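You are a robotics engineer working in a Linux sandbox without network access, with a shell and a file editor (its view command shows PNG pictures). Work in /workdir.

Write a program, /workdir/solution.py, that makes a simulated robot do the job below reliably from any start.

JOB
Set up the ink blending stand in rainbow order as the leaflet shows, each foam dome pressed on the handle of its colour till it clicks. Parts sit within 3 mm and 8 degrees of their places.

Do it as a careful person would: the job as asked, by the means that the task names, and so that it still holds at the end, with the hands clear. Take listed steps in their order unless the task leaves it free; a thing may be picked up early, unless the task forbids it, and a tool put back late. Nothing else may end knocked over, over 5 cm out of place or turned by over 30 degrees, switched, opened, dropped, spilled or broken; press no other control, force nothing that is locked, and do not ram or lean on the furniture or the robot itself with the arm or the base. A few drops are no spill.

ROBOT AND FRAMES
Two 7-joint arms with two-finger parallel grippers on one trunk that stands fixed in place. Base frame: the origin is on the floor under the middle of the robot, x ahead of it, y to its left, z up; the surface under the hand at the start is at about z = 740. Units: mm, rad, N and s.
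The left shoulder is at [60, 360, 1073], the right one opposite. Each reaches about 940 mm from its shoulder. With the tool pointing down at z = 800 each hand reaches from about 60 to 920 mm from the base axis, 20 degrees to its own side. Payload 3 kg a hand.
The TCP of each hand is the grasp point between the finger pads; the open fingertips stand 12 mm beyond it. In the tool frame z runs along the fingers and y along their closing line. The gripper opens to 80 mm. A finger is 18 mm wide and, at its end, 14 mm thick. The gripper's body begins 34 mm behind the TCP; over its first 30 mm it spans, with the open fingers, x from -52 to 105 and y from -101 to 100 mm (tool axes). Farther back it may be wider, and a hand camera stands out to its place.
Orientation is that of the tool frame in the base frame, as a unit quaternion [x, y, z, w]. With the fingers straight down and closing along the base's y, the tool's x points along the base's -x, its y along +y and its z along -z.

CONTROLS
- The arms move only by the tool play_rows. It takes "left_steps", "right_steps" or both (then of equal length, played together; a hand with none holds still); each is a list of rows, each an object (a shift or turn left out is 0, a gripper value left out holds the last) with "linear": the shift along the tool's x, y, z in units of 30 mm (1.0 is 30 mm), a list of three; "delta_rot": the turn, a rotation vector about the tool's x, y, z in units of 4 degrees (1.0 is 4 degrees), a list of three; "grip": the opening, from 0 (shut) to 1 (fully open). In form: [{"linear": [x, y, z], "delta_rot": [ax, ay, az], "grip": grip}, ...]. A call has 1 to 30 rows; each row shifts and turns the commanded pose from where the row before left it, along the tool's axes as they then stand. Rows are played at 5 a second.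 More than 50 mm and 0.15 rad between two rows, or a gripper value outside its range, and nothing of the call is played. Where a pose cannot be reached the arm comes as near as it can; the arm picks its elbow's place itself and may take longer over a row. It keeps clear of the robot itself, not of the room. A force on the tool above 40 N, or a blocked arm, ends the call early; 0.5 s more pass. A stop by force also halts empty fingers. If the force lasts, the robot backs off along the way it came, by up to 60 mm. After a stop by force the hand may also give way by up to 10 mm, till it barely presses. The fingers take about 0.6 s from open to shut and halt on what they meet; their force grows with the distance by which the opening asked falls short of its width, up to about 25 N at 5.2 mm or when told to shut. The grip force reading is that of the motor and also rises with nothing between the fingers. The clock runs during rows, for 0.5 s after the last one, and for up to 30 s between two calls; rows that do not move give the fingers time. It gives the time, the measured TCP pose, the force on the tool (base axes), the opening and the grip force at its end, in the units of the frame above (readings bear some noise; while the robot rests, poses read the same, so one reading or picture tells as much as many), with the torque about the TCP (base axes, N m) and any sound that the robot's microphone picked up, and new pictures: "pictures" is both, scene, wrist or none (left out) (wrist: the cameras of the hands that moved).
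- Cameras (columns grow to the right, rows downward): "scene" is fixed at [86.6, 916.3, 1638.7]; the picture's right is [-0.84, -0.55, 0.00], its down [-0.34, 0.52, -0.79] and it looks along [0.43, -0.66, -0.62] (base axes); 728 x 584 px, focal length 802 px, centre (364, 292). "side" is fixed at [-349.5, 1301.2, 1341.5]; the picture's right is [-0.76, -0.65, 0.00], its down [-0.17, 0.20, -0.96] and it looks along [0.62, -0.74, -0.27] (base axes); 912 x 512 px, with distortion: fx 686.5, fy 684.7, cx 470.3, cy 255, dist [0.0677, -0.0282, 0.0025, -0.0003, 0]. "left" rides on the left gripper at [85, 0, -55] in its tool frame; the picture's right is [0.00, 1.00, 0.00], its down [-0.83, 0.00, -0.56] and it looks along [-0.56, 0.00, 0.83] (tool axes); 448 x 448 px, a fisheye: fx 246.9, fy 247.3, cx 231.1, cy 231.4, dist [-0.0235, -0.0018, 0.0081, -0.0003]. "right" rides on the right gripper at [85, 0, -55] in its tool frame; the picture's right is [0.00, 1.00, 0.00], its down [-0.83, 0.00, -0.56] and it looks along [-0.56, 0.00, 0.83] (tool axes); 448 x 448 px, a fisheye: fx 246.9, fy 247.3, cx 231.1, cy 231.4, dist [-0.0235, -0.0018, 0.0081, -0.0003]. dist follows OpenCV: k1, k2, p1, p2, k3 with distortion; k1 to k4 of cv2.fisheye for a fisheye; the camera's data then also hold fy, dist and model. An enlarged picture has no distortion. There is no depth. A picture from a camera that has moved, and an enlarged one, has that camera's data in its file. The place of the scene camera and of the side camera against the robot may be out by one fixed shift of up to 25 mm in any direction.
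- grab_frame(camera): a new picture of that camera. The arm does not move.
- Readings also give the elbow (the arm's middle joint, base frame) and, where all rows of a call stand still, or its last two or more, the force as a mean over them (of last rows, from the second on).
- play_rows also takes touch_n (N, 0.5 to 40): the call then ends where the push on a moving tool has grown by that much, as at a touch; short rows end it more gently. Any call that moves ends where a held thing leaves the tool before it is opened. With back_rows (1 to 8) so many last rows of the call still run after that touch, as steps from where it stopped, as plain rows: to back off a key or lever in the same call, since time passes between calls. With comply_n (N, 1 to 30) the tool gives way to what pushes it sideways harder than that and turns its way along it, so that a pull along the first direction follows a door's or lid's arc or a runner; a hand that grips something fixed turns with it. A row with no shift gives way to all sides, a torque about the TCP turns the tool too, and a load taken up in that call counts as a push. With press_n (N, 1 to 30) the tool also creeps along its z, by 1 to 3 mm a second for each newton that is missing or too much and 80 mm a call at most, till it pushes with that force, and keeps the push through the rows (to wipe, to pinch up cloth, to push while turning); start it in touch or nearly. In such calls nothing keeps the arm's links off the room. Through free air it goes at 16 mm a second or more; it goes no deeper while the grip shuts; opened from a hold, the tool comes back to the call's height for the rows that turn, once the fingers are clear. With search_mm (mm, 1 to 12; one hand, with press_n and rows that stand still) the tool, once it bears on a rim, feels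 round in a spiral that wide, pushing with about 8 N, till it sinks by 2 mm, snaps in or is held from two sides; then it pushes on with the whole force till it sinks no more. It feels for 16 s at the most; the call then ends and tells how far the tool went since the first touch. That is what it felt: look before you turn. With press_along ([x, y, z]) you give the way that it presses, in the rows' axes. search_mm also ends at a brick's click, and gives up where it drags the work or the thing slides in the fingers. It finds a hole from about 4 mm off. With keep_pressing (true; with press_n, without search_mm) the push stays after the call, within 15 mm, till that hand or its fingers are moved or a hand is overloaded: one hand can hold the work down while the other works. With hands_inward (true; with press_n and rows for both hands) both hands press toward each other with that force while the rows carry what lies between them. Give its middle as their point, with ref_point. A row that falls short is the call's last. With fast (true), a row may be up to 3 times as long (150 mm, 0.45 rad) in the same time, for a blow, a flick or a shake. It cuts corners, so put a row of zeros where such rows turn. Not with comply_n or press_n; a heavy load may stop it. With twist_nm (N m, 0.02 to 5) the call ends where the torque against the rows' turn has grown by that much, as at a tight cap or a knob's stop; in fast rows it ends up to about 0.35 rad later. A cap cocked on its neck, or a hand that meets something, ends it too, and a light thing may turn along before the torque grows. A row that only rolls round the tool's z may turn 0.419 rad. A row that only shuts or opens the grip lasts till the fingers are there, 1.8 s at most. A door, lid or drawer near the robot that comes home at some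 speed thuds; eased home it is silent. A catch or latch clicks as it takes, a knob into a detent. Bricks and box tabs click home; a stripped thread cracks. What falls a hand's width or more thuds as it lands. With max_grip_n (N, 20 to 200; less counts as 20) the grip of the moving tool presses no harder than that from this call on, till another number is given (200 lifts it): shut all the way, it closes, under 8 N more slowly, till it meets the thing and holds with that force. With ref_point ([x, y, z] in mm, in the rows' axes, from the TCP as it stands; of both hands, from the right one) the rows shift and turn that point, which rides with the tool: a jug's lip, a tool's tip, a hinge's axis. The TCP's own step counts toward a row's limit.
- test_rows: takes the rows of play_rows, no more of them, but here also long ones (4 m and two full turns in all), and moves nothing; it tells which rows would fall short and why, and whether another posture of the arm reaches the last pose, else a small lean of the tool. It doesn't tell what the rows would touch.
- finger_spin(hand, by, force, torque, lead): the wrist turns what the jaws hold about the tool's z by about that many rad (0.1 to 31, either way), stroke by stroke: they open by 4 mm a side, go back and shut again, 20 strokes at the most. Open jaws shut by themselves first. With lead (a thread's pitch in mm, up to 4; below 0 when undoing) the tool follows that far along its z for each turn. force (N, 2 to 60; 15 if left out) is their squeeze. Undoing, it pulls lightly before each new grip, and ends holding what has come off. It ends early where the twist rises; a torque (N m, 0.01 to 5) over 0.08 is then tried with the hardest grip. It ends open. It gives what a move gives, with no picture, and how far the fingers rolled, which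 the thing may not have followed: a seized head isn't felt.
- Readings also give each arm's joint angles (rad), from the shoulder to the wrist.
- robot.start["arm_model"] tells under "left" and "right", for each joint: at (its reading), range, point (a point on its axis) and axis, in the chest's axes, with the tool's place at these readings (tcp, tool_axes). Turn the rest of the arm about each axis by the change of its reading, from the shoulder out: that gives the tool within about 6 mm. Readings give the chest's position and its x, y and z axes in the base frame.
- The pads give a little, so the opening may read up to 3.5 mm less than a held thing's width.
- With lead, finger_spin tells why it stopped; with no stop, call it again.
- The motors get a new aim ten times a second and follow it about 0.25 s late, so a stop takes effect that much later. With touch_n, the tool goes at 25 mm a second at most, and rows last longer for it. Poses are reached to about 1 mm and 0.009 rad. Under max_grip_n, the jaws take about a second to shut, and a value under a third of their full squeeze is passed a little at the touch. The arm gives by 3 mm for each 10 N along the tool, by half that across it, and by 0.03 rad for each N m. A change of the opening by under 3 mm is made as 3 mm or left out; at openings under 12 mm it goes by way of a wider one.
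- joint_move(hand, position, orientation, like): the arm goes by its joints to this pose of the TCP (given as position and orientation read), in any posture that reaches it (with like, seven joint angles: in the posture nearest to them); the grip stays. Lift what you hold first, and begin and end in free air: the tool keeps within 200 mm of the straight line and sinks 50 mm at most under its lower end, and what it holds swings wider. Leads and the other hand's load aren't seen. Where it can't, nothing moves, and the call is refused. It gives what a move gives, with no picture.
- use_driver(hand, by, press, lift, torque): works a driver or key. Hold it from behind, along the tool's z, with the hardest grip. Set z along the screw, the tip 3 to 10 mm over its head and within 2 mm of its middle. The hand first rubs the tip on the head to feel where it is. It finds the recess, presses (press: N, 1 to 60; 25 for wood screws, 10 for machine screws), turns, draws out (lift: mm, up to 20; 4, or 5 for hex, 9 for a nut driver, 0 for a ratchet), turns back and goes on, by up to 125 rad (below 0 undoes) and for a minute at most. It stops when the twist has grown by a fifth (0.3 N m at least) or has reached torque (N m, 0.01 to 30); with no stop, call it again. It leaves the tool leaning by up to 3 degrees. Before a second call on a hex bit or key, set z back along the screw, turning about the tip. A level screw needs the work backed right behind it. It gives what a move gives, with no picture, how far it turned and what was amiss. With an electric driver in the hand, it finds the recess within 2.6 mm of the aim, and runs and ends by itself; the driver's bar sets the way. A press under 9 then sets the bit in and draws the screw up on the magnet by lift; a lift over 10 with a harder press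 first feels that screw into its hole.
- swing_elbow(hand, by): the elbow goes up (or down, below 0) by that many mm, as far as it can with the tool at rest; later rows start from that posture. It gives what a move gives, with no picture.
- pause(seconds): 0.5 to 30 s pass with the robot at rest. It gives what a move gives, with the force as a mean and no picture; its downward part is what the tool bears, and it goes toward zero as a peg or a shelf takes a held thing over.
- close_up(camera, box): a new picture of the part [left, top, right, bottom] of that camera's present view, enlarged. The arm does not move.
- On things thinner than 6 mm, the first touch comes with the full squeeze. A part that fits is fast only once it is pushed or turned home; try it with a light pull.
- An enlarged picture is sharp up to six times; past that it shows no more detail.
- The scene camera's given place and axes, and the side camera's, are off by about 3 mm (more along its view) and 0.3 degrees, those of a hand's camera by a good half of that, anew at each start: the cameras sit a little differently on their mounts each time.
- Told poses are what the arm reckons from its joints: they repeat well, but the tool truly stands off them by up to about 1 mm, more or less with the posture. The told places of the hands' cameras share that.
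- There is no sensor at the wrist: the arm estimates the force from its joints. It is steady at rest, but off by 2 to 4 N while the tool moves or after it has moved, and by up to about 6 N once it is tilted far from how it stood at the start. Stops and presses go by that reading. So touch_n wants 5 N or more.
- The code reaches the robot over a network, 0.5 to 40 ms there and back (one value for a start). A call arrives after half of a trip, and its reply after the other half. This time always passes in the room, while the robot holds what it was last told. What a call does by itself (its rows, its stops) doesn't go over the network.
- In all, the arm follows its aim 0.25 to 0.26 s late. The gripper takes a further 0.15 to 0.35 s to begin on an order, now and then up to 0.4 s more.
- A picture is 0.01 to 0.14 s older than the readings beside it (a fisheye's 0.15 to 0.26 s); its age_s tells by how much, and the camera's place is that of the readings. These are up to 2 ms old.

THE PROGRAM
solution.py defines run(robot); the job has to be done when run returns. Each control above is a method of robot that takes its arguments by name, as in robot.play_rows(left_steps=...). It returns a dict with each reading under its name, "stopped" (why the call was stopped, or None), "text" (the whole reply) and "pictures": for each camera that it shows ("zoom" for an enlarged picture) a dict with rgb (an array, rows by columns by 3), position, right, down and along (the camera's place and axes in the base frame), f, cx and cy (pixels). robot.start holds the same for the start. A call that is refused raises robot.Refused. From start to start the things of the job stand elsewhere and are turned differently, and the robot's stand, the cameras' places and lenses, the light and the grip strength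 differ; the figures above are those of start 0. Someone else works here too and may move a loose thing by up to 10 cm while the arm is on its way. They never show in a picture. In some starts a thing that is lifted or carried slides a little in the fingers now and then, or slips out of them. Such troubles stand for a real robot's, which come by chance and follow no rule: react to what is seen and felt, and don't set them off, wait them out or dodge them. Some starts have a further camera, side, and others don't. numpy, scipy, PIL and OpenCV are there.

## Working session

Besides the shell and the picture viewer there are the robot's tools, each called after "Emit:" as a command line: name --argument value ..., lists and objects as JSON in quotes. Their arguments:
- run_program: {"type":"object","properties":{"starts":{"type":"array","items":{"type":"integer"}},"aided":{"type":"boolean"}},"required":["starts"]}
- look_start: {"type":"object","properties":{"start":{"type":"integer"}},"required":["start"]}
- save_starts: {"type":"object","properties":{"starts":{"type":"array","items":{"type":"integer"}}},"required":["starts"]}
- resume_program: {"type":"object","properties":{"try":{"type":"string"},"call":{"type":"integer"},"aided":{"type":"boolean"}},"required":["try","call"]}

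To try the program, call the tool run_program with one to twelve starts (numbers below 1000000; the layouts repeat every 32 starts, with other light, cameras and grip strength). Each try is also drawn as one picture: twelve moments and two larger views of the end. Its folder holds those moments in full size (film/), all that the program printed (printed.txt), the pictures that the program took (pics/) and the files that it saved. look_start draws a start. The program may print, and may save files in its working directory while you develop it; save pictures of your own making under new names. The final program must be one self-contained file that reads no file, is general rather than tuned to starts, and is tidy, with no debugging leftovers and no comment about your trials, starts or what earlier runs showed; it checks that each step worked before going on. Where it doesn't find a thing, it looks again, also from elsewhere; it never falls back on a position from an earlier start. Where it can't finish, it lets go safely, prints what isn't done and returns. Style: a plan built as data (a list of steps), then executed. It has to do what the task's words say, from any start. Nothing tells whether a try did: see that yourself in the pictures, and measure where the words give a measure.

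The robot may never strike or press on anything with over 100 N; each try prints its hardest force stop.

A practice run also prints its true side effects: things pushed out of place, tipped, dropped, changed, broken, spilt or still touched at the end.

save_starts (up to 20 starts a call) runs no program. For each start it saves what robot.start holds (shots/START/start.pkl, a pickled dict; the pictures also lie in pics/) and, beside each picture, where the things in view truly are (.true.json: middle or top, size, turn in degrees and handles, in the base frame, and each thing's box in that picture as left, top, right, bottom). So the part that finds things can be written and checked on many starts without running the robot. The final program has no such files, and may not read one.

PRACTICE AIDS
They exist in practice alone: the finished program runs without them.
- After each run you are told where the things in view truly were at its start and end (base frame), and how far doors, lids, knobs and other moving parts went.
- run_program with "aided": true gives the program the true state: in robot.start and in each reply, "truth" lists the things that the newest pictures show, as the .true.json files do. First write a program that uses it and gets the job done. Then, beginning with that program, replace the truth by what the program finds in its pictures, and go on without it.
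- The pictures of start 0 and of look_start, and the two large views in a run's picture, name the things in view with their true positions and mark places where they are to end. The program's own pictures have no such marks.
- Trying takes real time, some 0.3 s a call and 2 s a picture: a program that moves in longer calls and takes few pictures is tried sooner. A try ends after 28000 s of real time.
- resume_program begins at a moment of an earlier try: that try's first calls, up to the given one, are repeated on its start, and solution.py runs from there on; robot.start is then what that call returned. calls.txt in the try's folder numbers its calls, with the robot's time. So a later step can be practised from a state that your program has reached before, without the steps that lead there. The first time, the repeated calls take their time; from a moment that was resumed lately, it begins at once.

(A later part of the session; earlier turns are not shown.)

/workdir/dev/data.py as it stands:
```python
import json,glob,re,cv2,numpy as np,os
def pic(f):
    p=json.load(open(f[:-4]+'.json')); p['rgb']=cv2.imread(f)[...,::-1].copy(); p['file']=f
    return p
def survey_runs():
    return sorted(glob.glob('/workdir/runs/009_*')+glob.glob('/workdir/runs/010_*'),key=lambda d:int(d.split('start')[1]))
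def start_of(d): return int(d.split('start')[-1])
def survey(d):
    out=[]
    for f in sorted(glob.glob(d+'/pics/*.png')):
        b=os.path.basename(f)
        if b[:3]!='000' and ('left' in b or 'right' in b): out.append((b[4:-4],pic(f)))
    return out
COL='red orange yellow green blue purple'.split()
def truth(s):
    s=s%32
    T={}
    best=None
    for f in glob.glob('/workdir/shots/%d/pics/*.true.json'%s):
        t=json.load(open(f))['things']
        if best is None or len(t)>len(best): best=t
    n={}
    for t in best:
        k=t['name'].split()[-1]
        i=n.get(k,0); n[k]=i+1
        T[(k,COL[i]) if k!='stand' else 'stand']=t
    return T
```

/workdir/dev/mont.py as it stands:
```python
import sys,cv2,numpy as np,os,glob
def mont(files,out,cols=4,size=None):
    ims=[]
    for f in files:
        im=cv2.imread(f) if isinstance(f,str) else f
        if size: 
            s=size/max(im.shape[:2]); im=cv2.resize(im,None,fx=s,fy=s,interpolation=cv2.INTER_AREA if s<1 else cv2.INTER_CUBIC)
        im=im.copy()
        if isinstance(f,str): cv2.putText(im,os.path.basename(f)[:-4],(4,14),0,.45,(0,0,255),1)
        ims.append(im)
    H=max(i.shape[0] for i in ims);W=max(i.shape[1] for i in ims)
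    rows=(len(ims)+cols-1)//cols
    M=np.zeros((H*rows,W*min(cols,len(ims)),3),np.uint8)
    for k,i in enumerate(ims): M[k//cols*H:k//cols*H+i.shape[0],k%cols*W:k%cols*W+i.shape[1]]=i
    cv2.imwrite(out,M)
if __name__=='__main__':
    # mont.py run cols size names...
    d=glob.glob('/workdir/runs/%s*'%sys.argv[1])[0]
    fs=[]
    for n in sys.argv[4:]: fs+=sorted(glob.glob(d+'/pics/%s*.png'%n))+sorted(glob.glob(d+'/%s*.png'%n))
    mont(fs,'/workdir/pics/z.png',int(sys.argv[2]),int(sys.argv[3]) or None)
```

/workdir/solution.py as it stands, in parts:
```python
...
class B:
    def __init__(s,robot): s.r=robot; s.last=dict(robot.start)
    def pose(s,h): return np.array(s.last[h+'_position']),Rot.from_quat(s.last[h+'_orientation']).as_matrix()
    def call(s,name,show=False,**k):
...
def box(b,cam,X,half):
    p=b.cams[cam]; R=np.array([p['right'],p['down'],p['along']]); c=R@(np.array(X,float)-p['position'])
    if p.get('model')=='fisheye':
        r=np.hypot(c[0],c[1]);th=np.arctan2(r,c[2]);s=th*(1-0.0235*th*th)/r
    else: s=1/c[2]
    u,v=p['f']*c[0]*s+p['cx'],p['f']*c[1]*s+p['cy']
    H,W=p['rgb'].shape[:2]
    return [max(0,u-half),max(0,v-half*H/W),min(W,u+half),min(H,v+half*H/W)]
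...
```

View /workdir/pics/z.png

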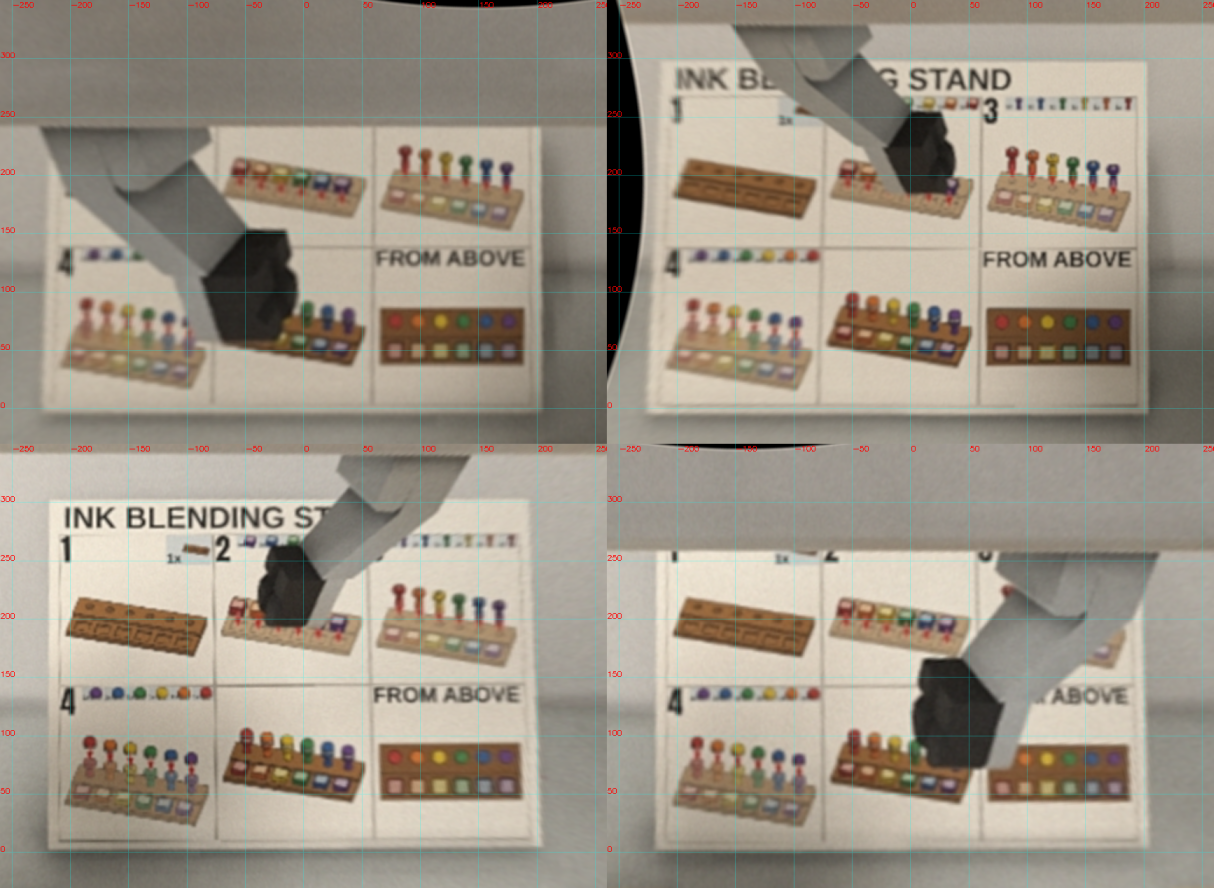

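```bash
mkdir -p /workdir/src; cd /workdir; cat > src/00_head.py <<'E'
"""Set up the ink blending stand: inks into the pockets, handles into the holes, domes onto the handles.

Lengths are in mm, angles in rad, and a pose is a 4 x 4 matrix in the base frame.
"""
from dataclasses import dataclass, field
from itertools import product

import cv2
import numpy as np
from scipy.spatial.transform import Rotation

TABLE = 740.0
RAINBOW = ("red", "orange", "yellow", "green", "blue", "purple")
X, Y, Z = np.eye(3)
DOWN = np.diag([-1.0, 1.0, -1.0])
DEG = np.pi / 180


class Setback(Exception):
    """An attempt did not work out; the step is to be tried again from what is seen then."""


# ---------------------------------------------------------------- geometry

def unit(v):
    return v / (np.linalg.norm(v, axis=-1, keepdims=True) + 1e-12)


def turn(vector):
    return Rotation.from_rotvec(vector).as_matrix()


def turn_between(first, second):
    """Rotation vector, in base axes, that takes one orientation to another."""
    return Rotation.from_matrix(second[:3, :3] @ first[:3, :3].T).as_rotvec()


def swing(a, b):
    """Rotation vector of the least turn that takes direction a to direction b."""
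    axis = np.cross(a, b)
    size = np.linalg.norm(axis)
    return (axis / size if size > 1e-9 else X) * np.arctan2(size, np.dot(a, b))


def wrap(angle):
    return (angle + np.pi) % (2 * np.pi) - np.pi


def frame(place=(0, 0, 0), axes=np.eye(3)):
    pose = np.eye(4)
    pose[:3, :3], pose[:3, 3] = axes, place
    return pose


def shifted(pose, by):
    return frame(pose[:3, 3] + by, pose[:3, :3])


def carry(pose, points):
    return np.asarray(points, float) @ pose[:3, :3].T + pose[:3, 3]


def tilt_of(pose):
    return np.arccos(np.clip(pose[2, 2], -1, 1))


def apart(first, second):
    return np.linalg.norm(first[:3, 3] - second[:3, 3])


def grid(*axes):
    return np.stack(np.meshgrid(*axes, indexing="ij"), -1).astype(float)


def box_skin(low, high, spacing):
    """Points on the surface of a box."""
    points = grid(*[np.linspace(a, b, int(np.ceil((b - a) / spacing)) + 1) for a, b in zip(low, high)])
    points = points.reshape(-1, 3)
    return points[(np.isclose(points, low) | np.isclose(points, high)).any(1)]


def box_depth(points, low, high):
    """How deep points lie in a box; below 0 outside."""
    return np.minimum(points - low, high - points).min(-1)

E
cat > src/10_shapes.py <<'E'

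# ---------------------------------------------------------------- shapes

class Shape:
    """A body, described by the edges that a camera can see of it.

    An edge sample lies between two faces. It is seen where the body's outline runs through it or,
    if it is `lasting`, whenever one of its faces is turned to the camera. At a `coloured` edge the
    body's colour ends in the direction `outward`; the other edges show by contrast alone.
    """
    RAY_STEPS = np.geomspace(0.8, 70, 18)[:, None]

    def __init__(self, depth, lumps):
        self.depth = depth
        self.lumps = lumps
        self.skin = np.concatenate(lumps)
        self.middle = (self.skin.min(0) + self.skin.max(0)) / 2
        self.samples = np.zeros((0, 17))

    def add(self, points, along, faces, outward=None, coloured=True):
        lasting = outward is not None
        columns = [points, along, *faces, outward if lasting else np.add(*faces), [lasting, coloured]]
        block = np.hstack([np.broadcast_to(c, (len(points), np.shape(c)[-1])) for c in columns])
        self.samples = np.vstack([self.samples, block])

    def add_line(self, start, end, faces, spacing=3.0, **kind):
        count = max(1, round(np.linalg.norm(np.subtract(end, start)) / spacing))
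        share = (np.arange(count)[:, None] + 0.5) / count
        self.add(start + share * np.subtract(end, start), np.subtract(end, start), faces, **kind)

    def add_circle(self, centre, radius, faces, outward=None, coloured=True):
        """Faces and outward direction are given as (radial, axial) pairs."""
        count = max(20, round(2.6 * radius))
        radial = turn(np.outer(np.arange(count) * 2 * np.pi / count, Z)) @ X
        faces = [radial * r + Z * z for r, z in faces]
        outward = None if outward is None else radial * outward[0] + Z * outward[1]
        self.add(centre + radial * radius, np.cross(Z, radial), faces, outward, coloured)

    def edges(self, pose, eye):
        """Points of the edges seen from `eye`, their normals across the line of sight, and their kind."""
        local_eye = carry(np.linalg.inv(pose), eye)
        sight = self.samples[:, :3] - local_eye
        first, second = ((self.samples[:, k:k + 3] * sight).sum(1) < 0 for k in (6, 9))
        rows = self.samples[np.where(self.samples[:, 15] > 0, first | second, first != second)]
        points, along, lasting, coloured = rows[:, :3], rows[:, 3:6], rows[:, 15] > 0, rows[:, 16] > 0
        ray = unit(points - local_eye)
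        across = unit(np.cross(along, ray))
        side = np.sign((across * rows[:, 12:15]).sum(1))[:, None]
        march = ray[:, None] * self.RAY_STEPS
        hidden = (self.depth(points[:, None] - march) > 0.3).any(1)
        backed = (self.depth((points + across * side)[:, None] + march) > 0).any(1)
        seen = ~hidden & ~(backed & coloured & ~lasting)
        points = carry(pose, points[seen])
        normals = unit(np.cross(along[seen] @ pose[:3, :3].T, points - eye)) * side[seen]
        return points, normals, coloured[seen]


def lathe(profile, white):
    """A turned body from its (radius, height) profile; `white` lists the stretches without colour."""
    profile = np.array(profile, float)
    runs = unit(np.diff(profile, axis=0))
    normals = runs[:, ::-1] * [1, -1]
    heights = profile[1:-1, 1] + 1e-4 * np.arange(len(profile) - 2)

    def depth(points):
        z = points[..., 2]
        wall = np.interp(z, heights, profile[1:-1, 0]) - np.hypot(points[..., 0], points[..., 1])
        return np.minimum(wall, np.minimum(z, profile[-1, 1] - z))

    def radial(count, offset=0.0):
        return turn(np.outer((np.arange(count) + offset) * 2 * np.pi / count, Z)) @ X

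    lumps = [np.concatenate([radial(32) * r + Z * z for r, z in np.linspace(a, b, 4)])
             for a, b in zip(profile, profile[1:])]
    shape = Shape(depth, lumps)
    for k, (start, end) in enumerate(zip(profile, profile[1:])):
        coloured = k not in white
        count = round(np.linalg.norm(end - start) / 2.5) if abs(normals[k, 1]) < 0.99 else 0
        faces = [radial(48, half) * normals[k, 0] + Z * normals[k, 1] for half in (-0.5, 0.5)]
        for share in (np.arange(count) + 0.5) / max(count, 1):
            r, z = start + share * (end - start)
            shape.add(radial(48) * r + Z * z, radial(48) * runs[k, 0] + Z * runs[k, 1], faces, coloured=coloured)
        if k and coloured == (k - 1 not in white):
            shape.add_circle(Z * start[1], start[0], normals[k - 1:k + 1], coloured=coloured)
        elif k:
            outward = (runs[k - 1] + runs[k]) * (-1 if coloured else 1)
            shape.add_circle(Z * start[1], start[0], normals[k - 1:k + 1], outward)
    return shape


def quarter_turns():
    return [turn(Z * k * np.pi / 2) for k in range(4)]


def ink_shape(half=18.0, height=24.0, bevel=1.5, label=15.0):
    low, high = np.array([-half, -half, 0]), np.array([half, half, height])
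    shape = Shape(lambda points: box_depth(points, low, high) - 0.3, [box_skin(low, high, 4)])
    inner = half - bevel
    for quarter in quarter_turns():
        out, side = quarter[:, 0], quarter[:, 1]
        bottom, top = out * inner + Z * bevel, out * inner + Z * (height - bevel)
        for start, end, a, b in ((bottom - side * inner, bottom + side * inner, out, -Z),
                                 (top - side * inner, top + side * inner, out, Z),
                                 (bottom + side * inner, top + side * inner, out, side)):
            fan = [a * np.cos(t) + b * np.sin(t) for t in np.linspace(0, np.pi / 2, 4)]
            for faces in zip(fan, fan[1:]):
                bulge = unit(np.add(*faces)) * bevel
                shape.add_line(start + bulge, end + bulge, faces)
        corner = out * label + Z * height
        shape.add_line(corner - side * label, corner + side * label, (Z, Z), outward=-out)
    return shape


def stand_shape(length=165.0, width=65.0, step=-2.0, low=16.0, high=28.0,
                hole_y=33.0, hole_r=10.5, pocket_y=-35.0, pocket=18.75, pitch=52.0):
    blocks = [np.array([[-length, -width, 0], [length, width, low]]),
              np.array([[-length, step, 0], [length, width, high]])]
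    shape = Shape(lambda points: np.maximum(*[box_depth(points, *block) for block in blocks]),
                  [box_skin(*block, 8) for block in blocks])
    section = np.array([[0, -width, 0], [0, width, 0], [0, width, high], [0, step, high],
                        [0, step, low], [0, -width, low]])
    for before, corner, after in zip(np.roll(section, 1, 0), section, np.roll(section, -1, 0)):
        face_before, face = unit(np.cross(corner - before, X)), unit(np.cross(after - corner, X))
        lines = [(corner - X * length, corner + X * length, (face_before, face))]
        lines += [(corner + end * length, after + end * length, (face, end)) for end in (X, -X)]
        for start, end, faces in lines:
            shape.add_line(start, end, faces, 6)
            if min(start[2], end[2]) > 0 and max(f[2] for f in faces) > 0.5:
                shape.add_line(start, end, faces, 6, outward=np.add(*faces), coloured=False)
    for x in (np.arange(6) - 2.5) * pitch:
        shape.add_circle(np.array([x, hole_y, high]), hole_r, [(0, 1), (0, 1)], (1, 0), coloured=False)
        for quarter in quarter_turns():
            middle, side = quarter[:, 0] * pocket + [x, pocket_y, low], quarter[:, 1] * (pocket - 2)
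            shape.add_line(middle - side, middle + side, (Z, Z), 4, outward=quarter[:, 0], coloured=False)
    return shape


def handle_shape(r0=10.0, z1=28.0, r2=7.5, z2=38.0, r3=8.0, z3=44.0, r4=16.0, z4=52.0, z5=63.0,
                 r6=6.0, z6=67.0, r7=4.7, z7=68.5, b=0.5):
    return lathe([(0, 0), (r0 - b, 0), (r0, b), (r0, z1), (r2, z2), (r3, z3), (r4, z4), (r4, z5), (r6, z5),
                  (r6, z6), (r7, z7), (0, z7)], white=(8, 9, 10))


def dome_shape(r0=16.0, z0=7.0, r1=16.0, z1=10.0, r2=14.8, z2=15.0, r3=11.3, z3=19.2, r4=6.1, z4=22.0, z5=23.0):
    return lathe([(0, 0), (r0, 0), (r0, z0), (r1, z1), (r2, z2), (r3, z3), (r4, z4), (0.5, z5), (0, z5)],
                 white=(0, 1))

E
cat > src/20_vision.py <<'E'

# ---------------------------------------------------------------- pictures

# Hue range in degrees, saturation range and least brightness, with the table's top taken as white.
TINTS = {
    "red": (-15, 13, 0.38, 2, 0.1), "orange": (13, 33, 0.62, 2, 0.45), "yellow": (40, 62, 0.54, 2, 0.3),
    "green": (85, 170, 0.28, 2, 0.1), "blue": (195, 240, 0.32, 2, 0.1), "purple": (245, 305, 0.27, 2, 0.1),
    "stand": (18, 40, 0.42, 0.72, 0.15), "board": (20, 44, 0.20, 0.43, 0.45),
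}
FISHEYE_RADIUS = 238
HAND_BODY = [box_skin((-21, y, -75), (22, y + 26, -33), 13) for y in range(-104, 104, 26)]
FINGER = [box_skin((-9, 0, -6), (9, 14, 12), 9),
          np.vstack([box_skin((-9, 7, -7), (9, 15, -5), 9), box_skin((-11, 11, -34), (11, 26, -22), 8)])]


def finger_lumps(opening):
    return [(lump + Y * opening / 2) * [1, side, 1] for lump in FINGER for side in (1, -1)]


def sample(image, pixels):
    """Bilinear look-up at an array of (column, row) pairs; 0 outside the picture."""
    pixels = np.asarray(pixels, np.float32) - 0.5
    return cv2.remap(image, pixels, None, cv2.INTER_LINEAR, borderMode=cv2.BORDER_CONSTANT)


class View:
    """One picture of a hand's camera, white-balanced, with what is needed to project into it."""

    def __init__(self, picture, tool, opening, offset, white):
        self.picture, self.tool, self.opening = picture, tool, opening
        self.axes = np.array([picture["right"], picture["down"], picture["along"]])
        self.eye = picture["position"] + tool[:3, :3] @ offset
        self.rgb = (picture["rgb"] / white).astype(np.float32)
        self.hsv = cv2.cvtColor(self.rgb, cv2.COLOR_RGB2HSV)
        self.fisheye = picture.get("model") == "fisheye"
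        self.centre = np.array([picture["cx"], picture["cy"]])
        self.focal = np.array([picture["f"], picture.get("fy", picture["f"])])
        self.masks = {}
        rows, columns = np.indices(self.rgb.shape[:2])
        lens = np.hypot(columns - self.centre[0], rows - self.centre[1]) < FISHEYE_RADIUS
        self.open = (lens | (not self.fisheye)).astype(np.float32)
        self.open = self.clear_of(carry(tool, lump) for lump in HAND_BODY + finger_lumps(opening))

    def project(self, points):
        x, y, z = np.moveaxis((points - self.eye) @ self.axes.T, -1, 0)
        if self.fisheye:
            radius = np.hypot(x, y) + 1e-9
            angle = np.minimum(np.arctan2(radius, z), 1.6)
            scale = angle * np.polyval([*self.picture["dist"][::-1], 1], angle * angle) / radius
        else:
            scale = 1 / np.maximum(z, 5)
        return np.stack([x * scale, y * scale], -1) * self.focal + self.centre

    def ray(self, pixel):
        flat = (pixel - self.centre) / self.focal
        if self.fisheye:
            flat = cv2.fisheye.undistortPoints(flat.reshape(1, 1, 2), np.eye(3), np.array(self.picture["dist"]))
        return unit(np.append(flat, 1) @ self.axes)

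    def clear_of(self, lumps):
        """Mask of the pixels that neither the hand nor these convex lumps cover."""
        clear = self.open.copy()
        for lump in lumps:
            outline = cv2.convexHull(np.clip(self.project(lump), -2e4, 2e4).astype(np.int32))
            cv2.fillConvexPoly(clear, outline, 0)
        return clear

    def sees(self, point):
        return sample(self.open, self.project(point)[None, None])[0, 0] > 0.9

    def mask(self, tint):
        """How much each pixel, from 0 to 1, has this tint."""
        if tint not in self.masks:
            first, last, pale, deep, dark = TINTS[tint]
            hue, saturation, value = cv2.split(self.hsv)
            off_hue = np.abs((hue - (first + last) / 2 + 180) % 360 - 180) - (last - first) / 2
            margin = np.minimum.reduce([-off_hue / 5, (saturation - pale) / 0.12,
                                        (deep - saturation) / 0.12, (value - dark) / 0.1])
            self.masks[tint] = np.clip(margin + 0.5, 0, 1)
        return self.masks[tint]


# ---------------------------------------------------------------- fitting shapes to pictures

def measure_edges(shape, tint, pose, view, clear, reach):
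    """Look across each edge for where it is in the picture.

    Returns points, normals, offsets along the normals, strengths (0 to 1), kinds and mm per pixel.
    """
    points, normals, coloured = shape.edges(pose, view.eye)
    pixel = np.linalg.norm(pose[:3, 3] - view.eye) / view.focal[0]
    if len(points):
        pixel = np.median(np.linalg.norm(points - view.eye, axis=1)) / view.focal[0]
        rim = view.project(points[:, None] + normals[:, None] * (np.array([[-2.5], [0], [2.5]]) * pixel))
        keep = (sample(clear, rim).min(1) > 0.9) & (coloured | (reach <= max(2.5, 2.5 * pixel)))
        points, normals, coloured = points[keep], normals[keep], coloured[keep]
    if not len(points):
        return points, normals, np.zeros(0), np.zeros(0), coloured, pixel
    step = max(0.8 * pixel, reach / 12)
    span = int(np.ceil(reach / step))
    offsets = np.arange(-span - 3, span + 4) * step
    pixels = view.project(points[:, None] + normals[:, None] * offsets[:, None])
    rgb, mask, free = sample(view.rgb, pixels), sample(view.mask(tint), pixels), sample(clear, pixels) > 0.9

    def drop(values):
        return (values[:, 1:-5] + values[:, 2:-4] - values[:, 4:-2] - values[:, 5:-1]) / 2

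    contrast = np.linalg.norm(drop(rgb), axis=-1) / (np.linalg.norm(rgb[:, 3:-3], axis=-1) + 0.3)
    strength = np.where(coloured[:, None], drop(mask), contrast / (contrast + 0.12))
    strength = np.maximum(strength, 0) * (free[:, 1:-5] & free[:, 5:-1])
    best = np.argmax(strength * (contrast + 0.1) * np.exp(-0.5 * (offsets[3:-3] / reach) ** 2), 1)
    index = np.arange(len(points))
    near = rgb[index[:, None], best[:, None] + np.arange(7)]
    inner, outer = near[:, :2].mean(1, keepdims=True), near[:, -2:].mean(1, keepdims=True)
    share = ((near[:, 1:-1] - outer) * (inner - outer)).sum(-1) / (((inner - outer) ** 2).sum(-1) + 1e-6)
    found = offsets[best + 3] + (np.clip(share, 0, 1).sum(1) - 2.5) * step
    return points, normals, found, strength[index, best], coloured, pixel


def fit(shape, tint, pose, views, reaches, slack, cover=()):
    """Refine a pose on the edges in the views, looking less far in each round.

    `slack` tells how far (three shifts, three turns) the pose may be off, and `cover` lists lumps that
    hide the shape. Returns the pose and the share of the coloured edges that are where it puts them.
    """
    clears = [view.clear_of(cover) for view in views]
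    stiffness = np.diag(1 / np.square(slack))
    moved, support = np.zeros(6), 0.0
    for reach in reaches:
        middle = carry(pose, shape.middle)
        rows = []
        for view, clear in zip(views, clears):
            points, normals, found, strength, coloured, pixel = measure_edges(shape, tint, pose, view, clear, reach)
            rows.append(np.column_stack([normals, np.cross(points - middle, normals), found, strength, coloured,
                                         np.full(len(found), pixel)]))
        rows = np.vstack(rows)
        if len(rows) < 12:
            return pose, 0.0
        slopes, (found, strength, coloured, pixel) = rows[:, :6], rows[:, 6:].T
        trust = strength ** 2 / (pixel ** 2 + 0.2 ** 2)
        change = np.zeros(6)
        for width in (1.0, 0.5, 0.25, 0.2):
            scale = np.maximum(reach * width, 0.7 * pixel)
            weighted = slopes.T * (trust / (1 + ((found - slopes @ change) / scale) ** 2) ** 2)
            change = np.linalg.solve(weighted @ slopes + stiffness, weighted @ found - stiffness @ moved)
        moved += change
        pose = frame(middle + change[:3], turn(change[3:])) @ frame(-middle) @ pose
        hit = np.abs(found - slopes @ change) < np.maximum(1.2 * pixel, 0.7)
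        support = (np.minimum(strength * 2, 1) * hit * coloured).sum() / max(coloured.sum(), 12)
    return pose, support

E
cat > build.py <<'E'
import glob,sys
src=''.join(open(f).read() for f in sorted(glob.glob('/workdir/src/*.py')))
open('/workdir/dev/sol.py','w').write(src)
if 'final' in sys.argv: open('/workdir/solution.py','w').write(src.rstrip()+'\n')
elif len(sys.argv)>1: open('/workdir/solution.py','w').write(src+''.join(open(a).read() for a in sys.argv[1:]))
E
cat >> dev/data.py <<'E'

MOUNT_R=np.array([[0,1,0],[-.8272,0,-.5619],[-.5619,0,.8272]])
def tool_of(p):
    A=np.array([p['right'],p['down'],p['along']])
    R=A.T@MOUNT_R
    U,_,Vt=np.linalg.svd(R);R=U@Vt
    T=np.eye(4);T[:3,:3]=R;T[:3,3]=np.array(p['position'])-R@[85,0,-55]
    return T
def rp(run,name):
    return pic(glob.glob('/workdir/runs/%s*/pics/%s*.png'%(run,name))[0])
def overlay(S,view,items,scale=2,box=None,gamma=.8,clear=None):
    im=(np.clip(view.picture['rgb'][...,::-1]/255.,0,1)**gamma*255).astype(np.uint8)
    cl=view.open if clear is None else clear
    im=(im*(.6+.4*cl[...,None])).astype(np.uint8)
    x0,y0,x1,y1=box or (0,0,im.shape[1],im.shape[0])
    im=cv2.warpAffine(im,np.array([[scale,0,-(x0-.5)*scale-.5],[0,scale,-(y0-.5)*scale-.5]],float),(int((x1-x0)*scale),int((y1-y0)*scale)),flags=cv2.INTER_CUBIC)
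    for shape,pose in items:
        P,n,c=shape.edges(pose,view.eye)
        for (u,v),k in zip((view.project(P)-[x0,y0])*scale,c):
            if -9<u<3000 and -9<v<3000: cv2.circle(im,(int((u-.5)*16),int((v-.5)*16)),20,(255,0,255) if k else (255,255,0),-1,cv2.LINE_AA,4)
    return im
E
python3 build.py; cat > dev/t5.py <<'E'
import sys; sys.path.insert(0,'/workdir/dev')
from data import *; import sol as S
# pad centroids
def pads(views):
    g=np.max([cv2.GaussianBlur(v.rgb.mean(-1),(0,0),.7) for v in views],0)
    v=views[0];out=[]
    for side in (1,-1):
        c=v.project(S.carry(v.tool,[0,side*44,3])).astype(int)
        roi=g[c[1]-45:c[1]+45,c[0]-40:c[0]+40]
        dark=np.clip((.45-roi)/.1+.5,0,1)
        n,lab=cv2.connectedComponents((dark>0).astype(np.uint8))
        k=np.bincount(lab[35:55,30:50].ravel(),minlength=2)[1:].argmax()+1
        m=cv2.moments((dark*(lab==k)).astype(np.float32))
        px=np.array([m['m10'],m['m01']])/m['m00']+.5+c-[40,45]
        out.append((v.tool[:3,:3].T@v.ray(px),m['m00'],np.percentile(roi,[10,60]).round(2)))
    return out
R=[]
for d in survey_runs():
    V=survey(d)
    for h in ('left','right'):
        P=[p for k,p in V if k==h]
        white=np.median(np.concatenate([p['rgb'][20:110,120:340].reshape(-1,3) for p in P]),0)
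        views=[S.View(p,tool_of(p),80,np.zeros(3),white) for p in P]
        (a,A,pa),(b,B,pb)=pads(views)
        # scale so that baseline is 88
        m=S.unit(a+b); 
        t=np.linalg.lstsq(np.column_stack([a,-b]),[0,88,0],rcond=None)[0]
        mid=(a*t[0]+b*t[1])/2+[85,0,-55]
        R.append(mid);print(start_of(d),h,mid.round(2),int(A),int(B),pa,pb,(a*t[0]-b*t[1]).round(2))
R=np.array(R);print(R.mean(0),R.std(0))
E
python3 dev/t5.py
```

```text
0 left [1.69 2.3  0.23] 1372 1362 [0.29 1.16] [0.28 1.18] [-7.0e-02  8.8e+01 -1.1e-01]
0 right [3.78 0.45 2.14] 1363 1367 [0.29 1.29] [0.28 1.14] [-0.12 88.   -0.16]
1 left [ 2.39  0.6  -0.49] 1428 1391 [0.28 1.13] [0.31 1.14] [-5.0e-02  8.8e+01 -7.0e-02]
1 right [2.38 0.67 1.06] 1360 1313 [0.35 1.45] [0.36 1.23] [-0.21 88.   -0.3 ]
2 left [2.39 0.87 2.54] 1310 1294 [0.28 1.18] [0.27 1.22] [2.0e-02 8.8e+01 2.0e-02]
2 right [ 2.33 -0.22  1.71] 1236 1255 [0.37 1.47] [0.35 1.22] [-0.0e+00  8.8e+01 -1.0e-02]
3 left [0.81 0.08 2.88] 1315 1284 [0.27 1.15] [0.28 1.15] [-0.27 88.   -0.39]
3 right [2.27 1.03 1.6 ] 1400 1404 [0.29 1.27] [0.27 1.01] [ 0.13 88.    0.19]
4 left [1.96 0.77 0.78] 1427 1390 [0.25 1.06] [0.27 1.17] [-0.1  88.   -0.14]
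4 right [1.22 1.13 2.55] 1219 1207 [0.32 1.43] [0.32 1.2 ] [-0.22 88.   -0.31]
5 left [ 1.66 -1.05 -1.62] 1371 1334 [0.28 1.18] [0.29 1.29] [1.0e-02 8.8e+01 2.0e-02]
5 right [2.68 1.38 0.14] 1438 1432 [0.29 1.35] [0.29 1.12] [-0.1  88.   -0.16]
6 left [ 2.27 -1.17  4.11] 1360 1342 [0.28 1.16] [0.28 1.3 ] [-6.0e-02  8.8e+01 -9.0e-02]
6 right [ 1.7   1.57 -1.41] 1410 1404 [0.28 1.25] [0.28 1.1 ] [-0.09 88.   -0.14]
7 left [ 1.   -1.73  3.07] 1365 1320 [0.28 1.11] [0.31 1.23] [-6.0e-02  8.8e+01 -8.0e-02]
7 right [0.63 1.44 3.31] 1263 1250 [0.34 1.52] [0.34 1.24] [ 0.09 88.    0.13]
8 left [ 3.1   0.35 -2.07] 1445 1414 [0.31 1.22] [0.32 1.34] [2.0e-02 8.8e+01 3.0e-02]
8 right [2.91 0.69 0.59] 1380 1375 [0.3  1.44] [0.3  1.15] [-1.0e-02  8.8e+01 -1.0e-02]
9 left [ 4.15 -1.74  1.43] 1440 1390 [0.27 1.07] [0.29 1.18] [-0.21 88.   -0.3 ]
9 right [ 5.44  0.   -2.28] 1493 1450 [0.28 1.32] [0.31 1.23] [ 0.09 88.    0.14]
10 left [ 0.77 -0.6   1.69] 1348 1303 [0.26 1.11] [0.28 1.21] [-7.0e-02  8.8e+01 -1.0e-01]
10 right [ 2.56  1.26 -3.31] 1427 1420 [0.3  1.39] [0.3  1.15] [-0.1  88.   -0.17]
11 left [2.6  0.2  0.58] 1430 1392 [0.27 1.1 ] [0.29 1.08] [-0.2  88.   -0.29]
11 right [ 2.58 -0.54  0.62] 1409 1402 [0.31 1.32] [0.31 1.06] [3.0e-02 8.8e+01 5.0e-02]
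12 left [0.47 1.55 3.28] 1314 1295 [0.26 1.09] [0.27 1.18] [-1.0e-02  8.8e+01 -2.0e-02]
12 right [1.62 1.02 1.38] 1372 1378 [0.29 1.35] [0.28 1.13] [-0.18 88.   -0.27]
13 left [3.55 0.88 3.03] 1376 1330 [0.29 1.15] [0.32 1.19] [-0.16 88.   -0.23]
13 right [2.   0.79 2.55] 1325 1316 [0.33 1.3 ] [0.33 1.1 ] [-7.0e-02  8.8e+01 -1.0e-01]
14 left [-0.34 -1.92  1.87] 1296 1266 [0.26 1.13] [0.27 1.19] [-0.14 88.   -0.22]
14 right [ 3.08 -1.66 -1.39] 1438 1444 [0.31 1.33] [0.29 1.12] [-6.0e-02  8.8e+01 -9.0e-02]
15 left [ 0.48 -2.73  0.43] 1355 1326 [0.3  1.18] [0.31 1.19] [-0.09 88.   -0.14]
15 right [ 1.28 -0.9   3.06] 1296 1283 [0.33 1.36] [0.33 1.18] [-4.0e-02  8.8e+01 -6.0e-02]
38 left [ 1.71 -1.13  3.36] 1385 1345 [0.28 1.11] [0.3  1.25] [-0.17 88.   -0.24]
38 right [ 3.55 -0.97  1.18] 1432 1438 [0.29 1.28] [0.28 1.05] [-0.09 88.   -0.12]
39 left [ 1.55 -1.29  2.28] 1402 1359 [0.27 1.09] [0.31 1.17] [4.0e-02 8.8e+01 6.0e-02]
39 right [2.73 0.39 1.33] 1372 1351 [0.3 1.4] [0.3  1.19] [5.0e-02 8.8e+01 7.0e-02]
[2.13711975 0.04978647 1.17178572] [1.14812569 1.19453499 1.78900467]
```

```bash
cd /workdir; cat > dev/shapefit.py <<'E'
import sys,inspect; sys.path.insert(0,'/workdir/dev')
from data import *; import sol as S
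from mont import mont
from scipy.optimize import least_squares
def view(run,name,opening=80,white=None):
    p=rp(run,name)
    return S.View(p,tool_of(p),opening,np.zeros(3),np.array(white or [175,168,158.]))
def defaults(f): return {k:v.default for k,v in inspect.signature(f).parameters.items()}
def shapefit(maker,free,obs,rounds=4,init={},reach=(3,1.5,1,.7)):
    # obs: list of [tint,pose,view,cover,slack]
    par=defaults(maker);par.update(init)
    for rd in range(rounds):
        sh=maker(**par)
        data=[]
        for o in obs:
            tint,pose,v,cover,slack=o
            o[1],sup=S.fit(sh,tint,pose,[v],[8,6,4,3,2] if rd==0 else [reach[rd]]*2,slack,cover)
            P,n,s,w,c,px=S.measure_edges(sh,tint,o[1],v,v.clear_of(cover),reach[rd])
            L=S.carry(np.linalg.inv(o[1]),P)
            from scipy.spatial import cKDTree
            idx=cKDTree(sh.samples[:,:3]).query(L)[1]
            data.append((idx,P,n,s,w,px))
        D=[]
        for k in free:
            for e in (.01,-.01):
                q=dict(par);q[k]+=e;sm=maker(**q).samples
                if len(sm)==len(sh.samples): D.append((sm[:,:3]-sh.samples[:,:3])/e);break
        A=[];b=[];W=[]
        for j,(o,(idx,P,n,s,w,px)) in enumerate(zip(obs,data)):
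            J=np.zeros((len(s),len(free)+6*len(obs)))
            for i,d in enumerate(D): J[:,i]=((d[idx]@o[1][:3,:3].T)*n).sum(1)
            J[:,len(free)+6*j:len(free)+6*j+6]=np.column_stack([n,np.cross(P-S.carry(o[1],sh.middle),n)])
            A.append(J);b.append(s);W.append(w**2/(px**2+.1**2))
        A=np.vstack(A);b=np.concatenate(b);W=np.concatenate(W)
        pr=np.concatenate([np.ones(len(free))*2]+[1/np.square(o[4]) for o in obs])
        x=np.zeros(A.shape[1])
        for it in range(8):
            ww=W/(1+((b-A@x)/(reach[rd]*.35))**2)**2
            H=A.T@(A*ww[:,None])+np.diag(pr);x=np.linalg.solve(H,A.T@(ww*b))
        for i,k in enumerate(free): par[k]+=x[i]
        print(rd,{k:round(float(par[k]),2) for k in free},'med res',np.median(np.abs(b-A@x)[W>W.max()*.1]).round(3))
    sh=maker(**par)
    for o in obs:
        o[1],sup=S.fit(sh,o[0],o[1],[o[2]],[1,.7],o[4],o[3])
        print(os.path.basename(o[2].picture['file']),o[1][:3,3].round(2),'axis',np.degrees(o[1][:2,2]).round(2),'yaw',np.degrees(np.arctan2(o[1][1,0],o[1][0,0])).round(2),'sup',round(sup,2),'intool',S.carry(np.linalg.inv(o[2].tool),o[1][:3,3]).round(2))
    mont([overlay(S,o[2],[(sh,o[1])],1.33,clear=o[2].clear_of(o[3])) for o in obs],'/workdir/pics/z.png',3)
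    return par
E
cat > dev/t6.py <<'E'
from shapefit import *
F=S.frame;T=lambda a:S.turn(S.Z*a*S.DEG)
sl=np.array([10,10,10,.1,.1,.1])
for n in '003 005 011 015 025 028 033 039 042 051 056 058 064 067 074 077'.split(): print(n,view('007',n).tool[:3,3].round(1),np.degrees(np.arctan2(-view('007',n).tool[1,0],-view('007',n).tool[0,0])).round(1))
obs=[['blue',F([541,-213,740],T(45)),view('007',n),[],sl] for n in('003','005')]
for n in ('011','015'):
    v=view('007',n,35.5);obs.append(['blue',v.tool@F([0,0,21],S.DOWN),v,[],sl])
obs.append(['blue',F([571-78,-97+35,750],T(-1)),view('007','028'),[],sl])
shapefit(S.ink_shape,['height','bevel','label'],obs)
E
cd dev; python3 t6.py
```

```text
003 [ 538.9 -212.4  828.5] 45.2
005 [ 539.6 -212.4  789.9] 44.9
011 [ 539.  -213.1  829. ] 44.9
015 [492.5 -59.8 789.2] -0.8
025 [492.7 -60.3 769.8] -0.5
028 [492.7 -60.8 848.3] -0.5
033 [670.1  53.1 828.8] -30.0
039 [669.6  52.9 858.4] -29.9
042 [ 493.4 -130.9  838.9] -30.4
051 [ 490.3 -133.8  809.4] -29.7
056 [527.   51.7 847.8] -0.0
058 [525.6  51.4 789.1] -0.2
064 [525.8  51.9 879.1] 0.1
067 [ 492.9 -130.6  843.5] -30.1
074 [ 492.9 -130.2  828.9] -29.2
077 [ 493.1 -128.8  863.7] -30.7
0 {'height': 24.37, 'bevel': 1.89, 'label': 15.05} med res 0.039
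1 {'height': 24.29, 'bevel': 1.99, 'label': 15.03} med res 0.026
2 {'height': 24.25, 'bevel': 1.98, 'label': 15.04} med res 0.024
3 {'height': 24.21, 'bevel': 1.96, 'label': 15.04} med res 0.023
003_zoom.png [ 537.71 -212.91  737.55] axis [-0.19 -0.35] yaw 44.7 sup 1.0 intool [ 1.1   0.5  90.95]
005_zoom.png [ 537.07 -213.58  737.55] axis [-0.09 -0.21] yaw 44.69 sup 1.0 intool [ 2.62  0.97 52.34]
011_zoom.png [ 537.16 -214.11  806.63] axis [ 0.21 -0.13] yaw 44.75 sup 1.0 intool [ 2.    0.56 22.37]
015_zoom.png [495.57 -62.24 758.15] axis [8.15 1.38] yaw -3.79 sup 0.47 intool [-3.09 -2.4  31.07]
028_zoom.png [489.16 -64.64 749.  ] axis [0.25 0.08] yaw 0.18 sup 0.87 intool [ 3.32 -3.63 99.36]
```

View /workdir/pics/z.png

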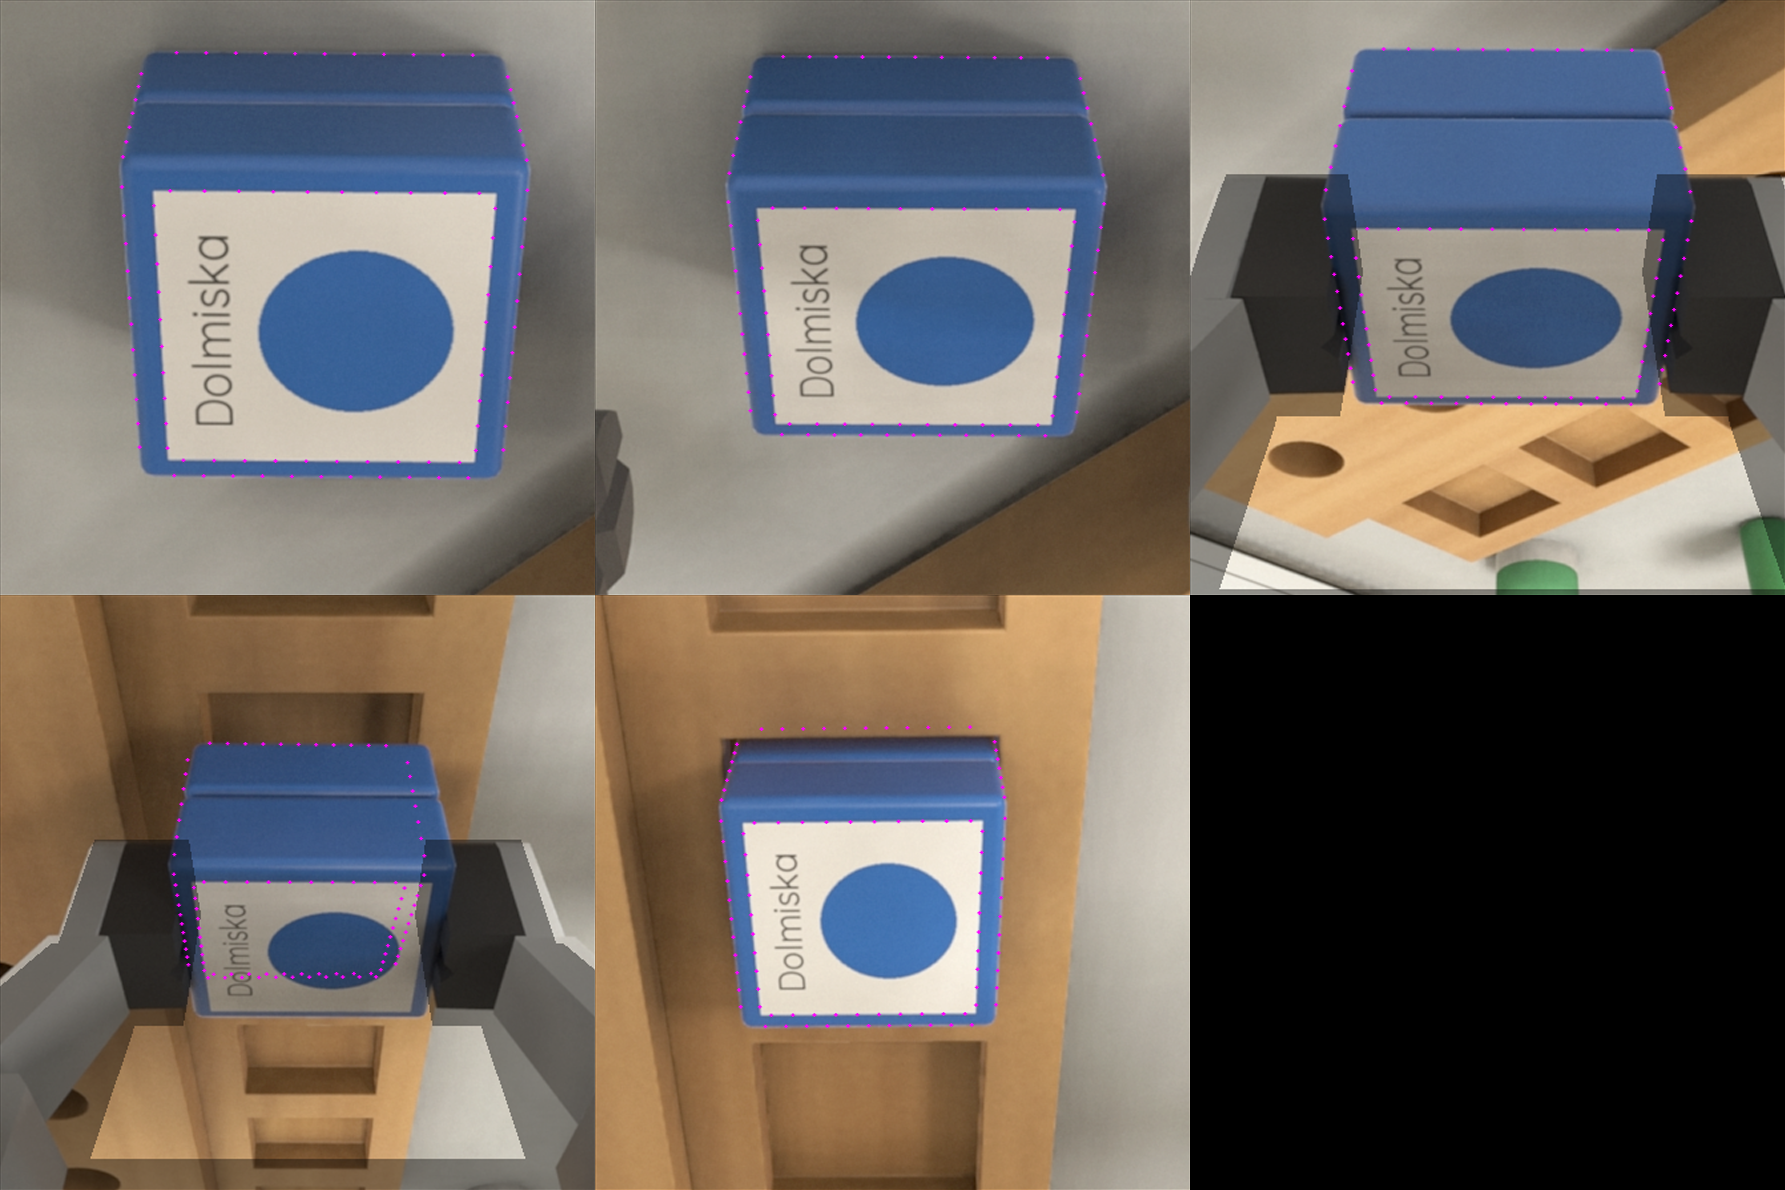

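```bash
cd /workdir; python3 - <<'E'
import re
p='src/20_vision.py';s=open(p).read()
s=s.replace('''        lens = np.hypot(columns - self.centre[0], rows - self.centre[1]) < FISHEYE_RADIUS
        self.open = (lens | (not self.fisheye)).astype(np.float32)
        self.open = self.clear_of(carry(tool, lump) for lump in HAND_BODY + finger_lumps(opening))
''','''        lens = np.hypot(columns - self.centre[0], rows - self.centre[1]) < FISHEYE_RADIUS
        self.lens = self.open = (lens | (not self.fisheye)).astype(np.float32)
        self.open = self.clear_of(carry(tool, lump) for lump in HAND_BODY + finger_lumps(opening))
''')
s=s.replace('''def fit(shape, tint, pose, views, reaches, slack, cover=()):''','''def fit(shape, tint, pose, views, reaches, slack, cover=(), held=False):''')
s=s.replace('''    clears = [view.clear_of(cover) for view in views]
    stiffness''','''    clears = [view.lens if held else view.clear_of(cover) for view in views]
    stiffness''')
open(p,'w').write(s)
p='src/10_shapes.py';s=open(p).read()
s=s.replace('height=24.0, bevel=1.5','height=24.15, bevel=2.0')
open(p,'w').write(s)
E
python3 build.py; cd dev; sed -i 's/\[8,6,4,3,2\]/[5,4,3,2.5,2]/' shapefit.py; cat > t6.py <<'E'
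from shapefit import *
F=S.frame;T=lambda a:S.turn(S.Z*a*S.DEG)
sl=np.array([10,10,10,.1,.1,.1])
obs=[['green',F([667,54,738]),view('007','033'),[],sl]]
for n in ('039','042'):
    v=view('007',n,80);obs.append(['green',v.tool@F([1,0,62],S.DOWN),v,[],sl])
for n in ('067','077'): obs.append(['green',F([571-78-2,-97-33-1,747]),view('007',n),[],sl])
for n in ('014','017'):
    v=view('006',n);print(v.tool[:3,3],v.tool[:3,2])
    obs.append(['green',F([669,54,740]),v,[],sl])
shapefit(S.handle_shape,'r0 z1 r2 z2 r3 z3 z4 z5 r6 z6 r7 z7 b'.split(),obs)
E
python3 t6.py
```

```text
[641.36355629  53.19842554 829.39727766] [ 0.34113751  0.00562764 -0.93999656]
[601.5928594   54.74699438 848.4353518 ] [-0.00194334 -0.00226525 -0.99999555]
0 {'r0': 9.78, 'z1': 25.57, 'r2': 7.77, 'z2': 37.68, 'r3': 8.06, 'z3': 44.53, 'z4': 51.93, 'z5': 63.49, 'r6': 6.09, 'z6': 67.0, 'r7': 4.7, 'z7': 68.5, 'b': 2.26} med res 0.103
1 {'r0': 9.88, 'z1': 25.2, 'r2': 7.42, 'z2': 37.05, 'r3': 8.39, 'z3': 44.54, 'z4': 51.46, 'z5': 63.05, 'r6': 6.14, 'z6': 68.11, 'r7': 5.08, 'z7': 69.49, 'b': 1.93} med res 0.072
2 {'r0': 9.9, 'z1': 25.17, 'r2': 7.49, 'z2': 36.65, 'r3': 8.36, 'z3': 44.57, 'z4': 51.44, 'z5': 63.08, 'r6': 6.16, 'z6': 68.32, 'r7': 4.99, 'z7': 69.59, 'b': 1.88} med res 0.064
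3 {'r0': 9.93, 'z1': 25.25, 'r2': 7.49, 'z2': 36.53, 'r3': 8.52, 'z3': 44.62, 'z4': 51.39, 'z5': 63.06, 'r6': 6.15, 'z6': 68.31, 'r7': 4.83, 'z7': 69.68, 'b': 1.79} med res 0.058
033_zoom.png [673.65  53.88 738.17] axis [ 0.08 -0.1 ] yaw -0.17 sup 0.89 intool [-2.1   2.85 90.64]
039_zoom.png [672.21  53.96 795.67] axis [ 0.59 -0.07] yaw -29.72 sup 0.85 intool [-1.72  2.27 62.7 ]
042_zoom.png [ 496.02 -130.1   776.25] axis [0.63 0.05] yaw -31.73 sup 0.87 intool [-1.56  2.18 62.69]
067_zoom.png [ 497.33 -135.24  746.07] axis [-0.13 -0.56] yaw -1.51 sup 0.66 intool [-6.3  -1.83 97.39]
077_zoom.png [ 495.88 -132.85  742.86] axis [ 0.51 -1.01] yaw -2.52 sup 0.69 intool [ -4.53  -1.54 120.8 ]
014_zoom.png [673.97  54.56 738.66] axis [0.71 0.16] yaw -2.33 sup 0.84 intool [ 0.31  0.82 96.42]
017_zoom.png [672.13  56.49 736.29] axis [1.51 0.03] yaw 3.71 sup 0.96 intool [-70.75   2.11 112.01]
```

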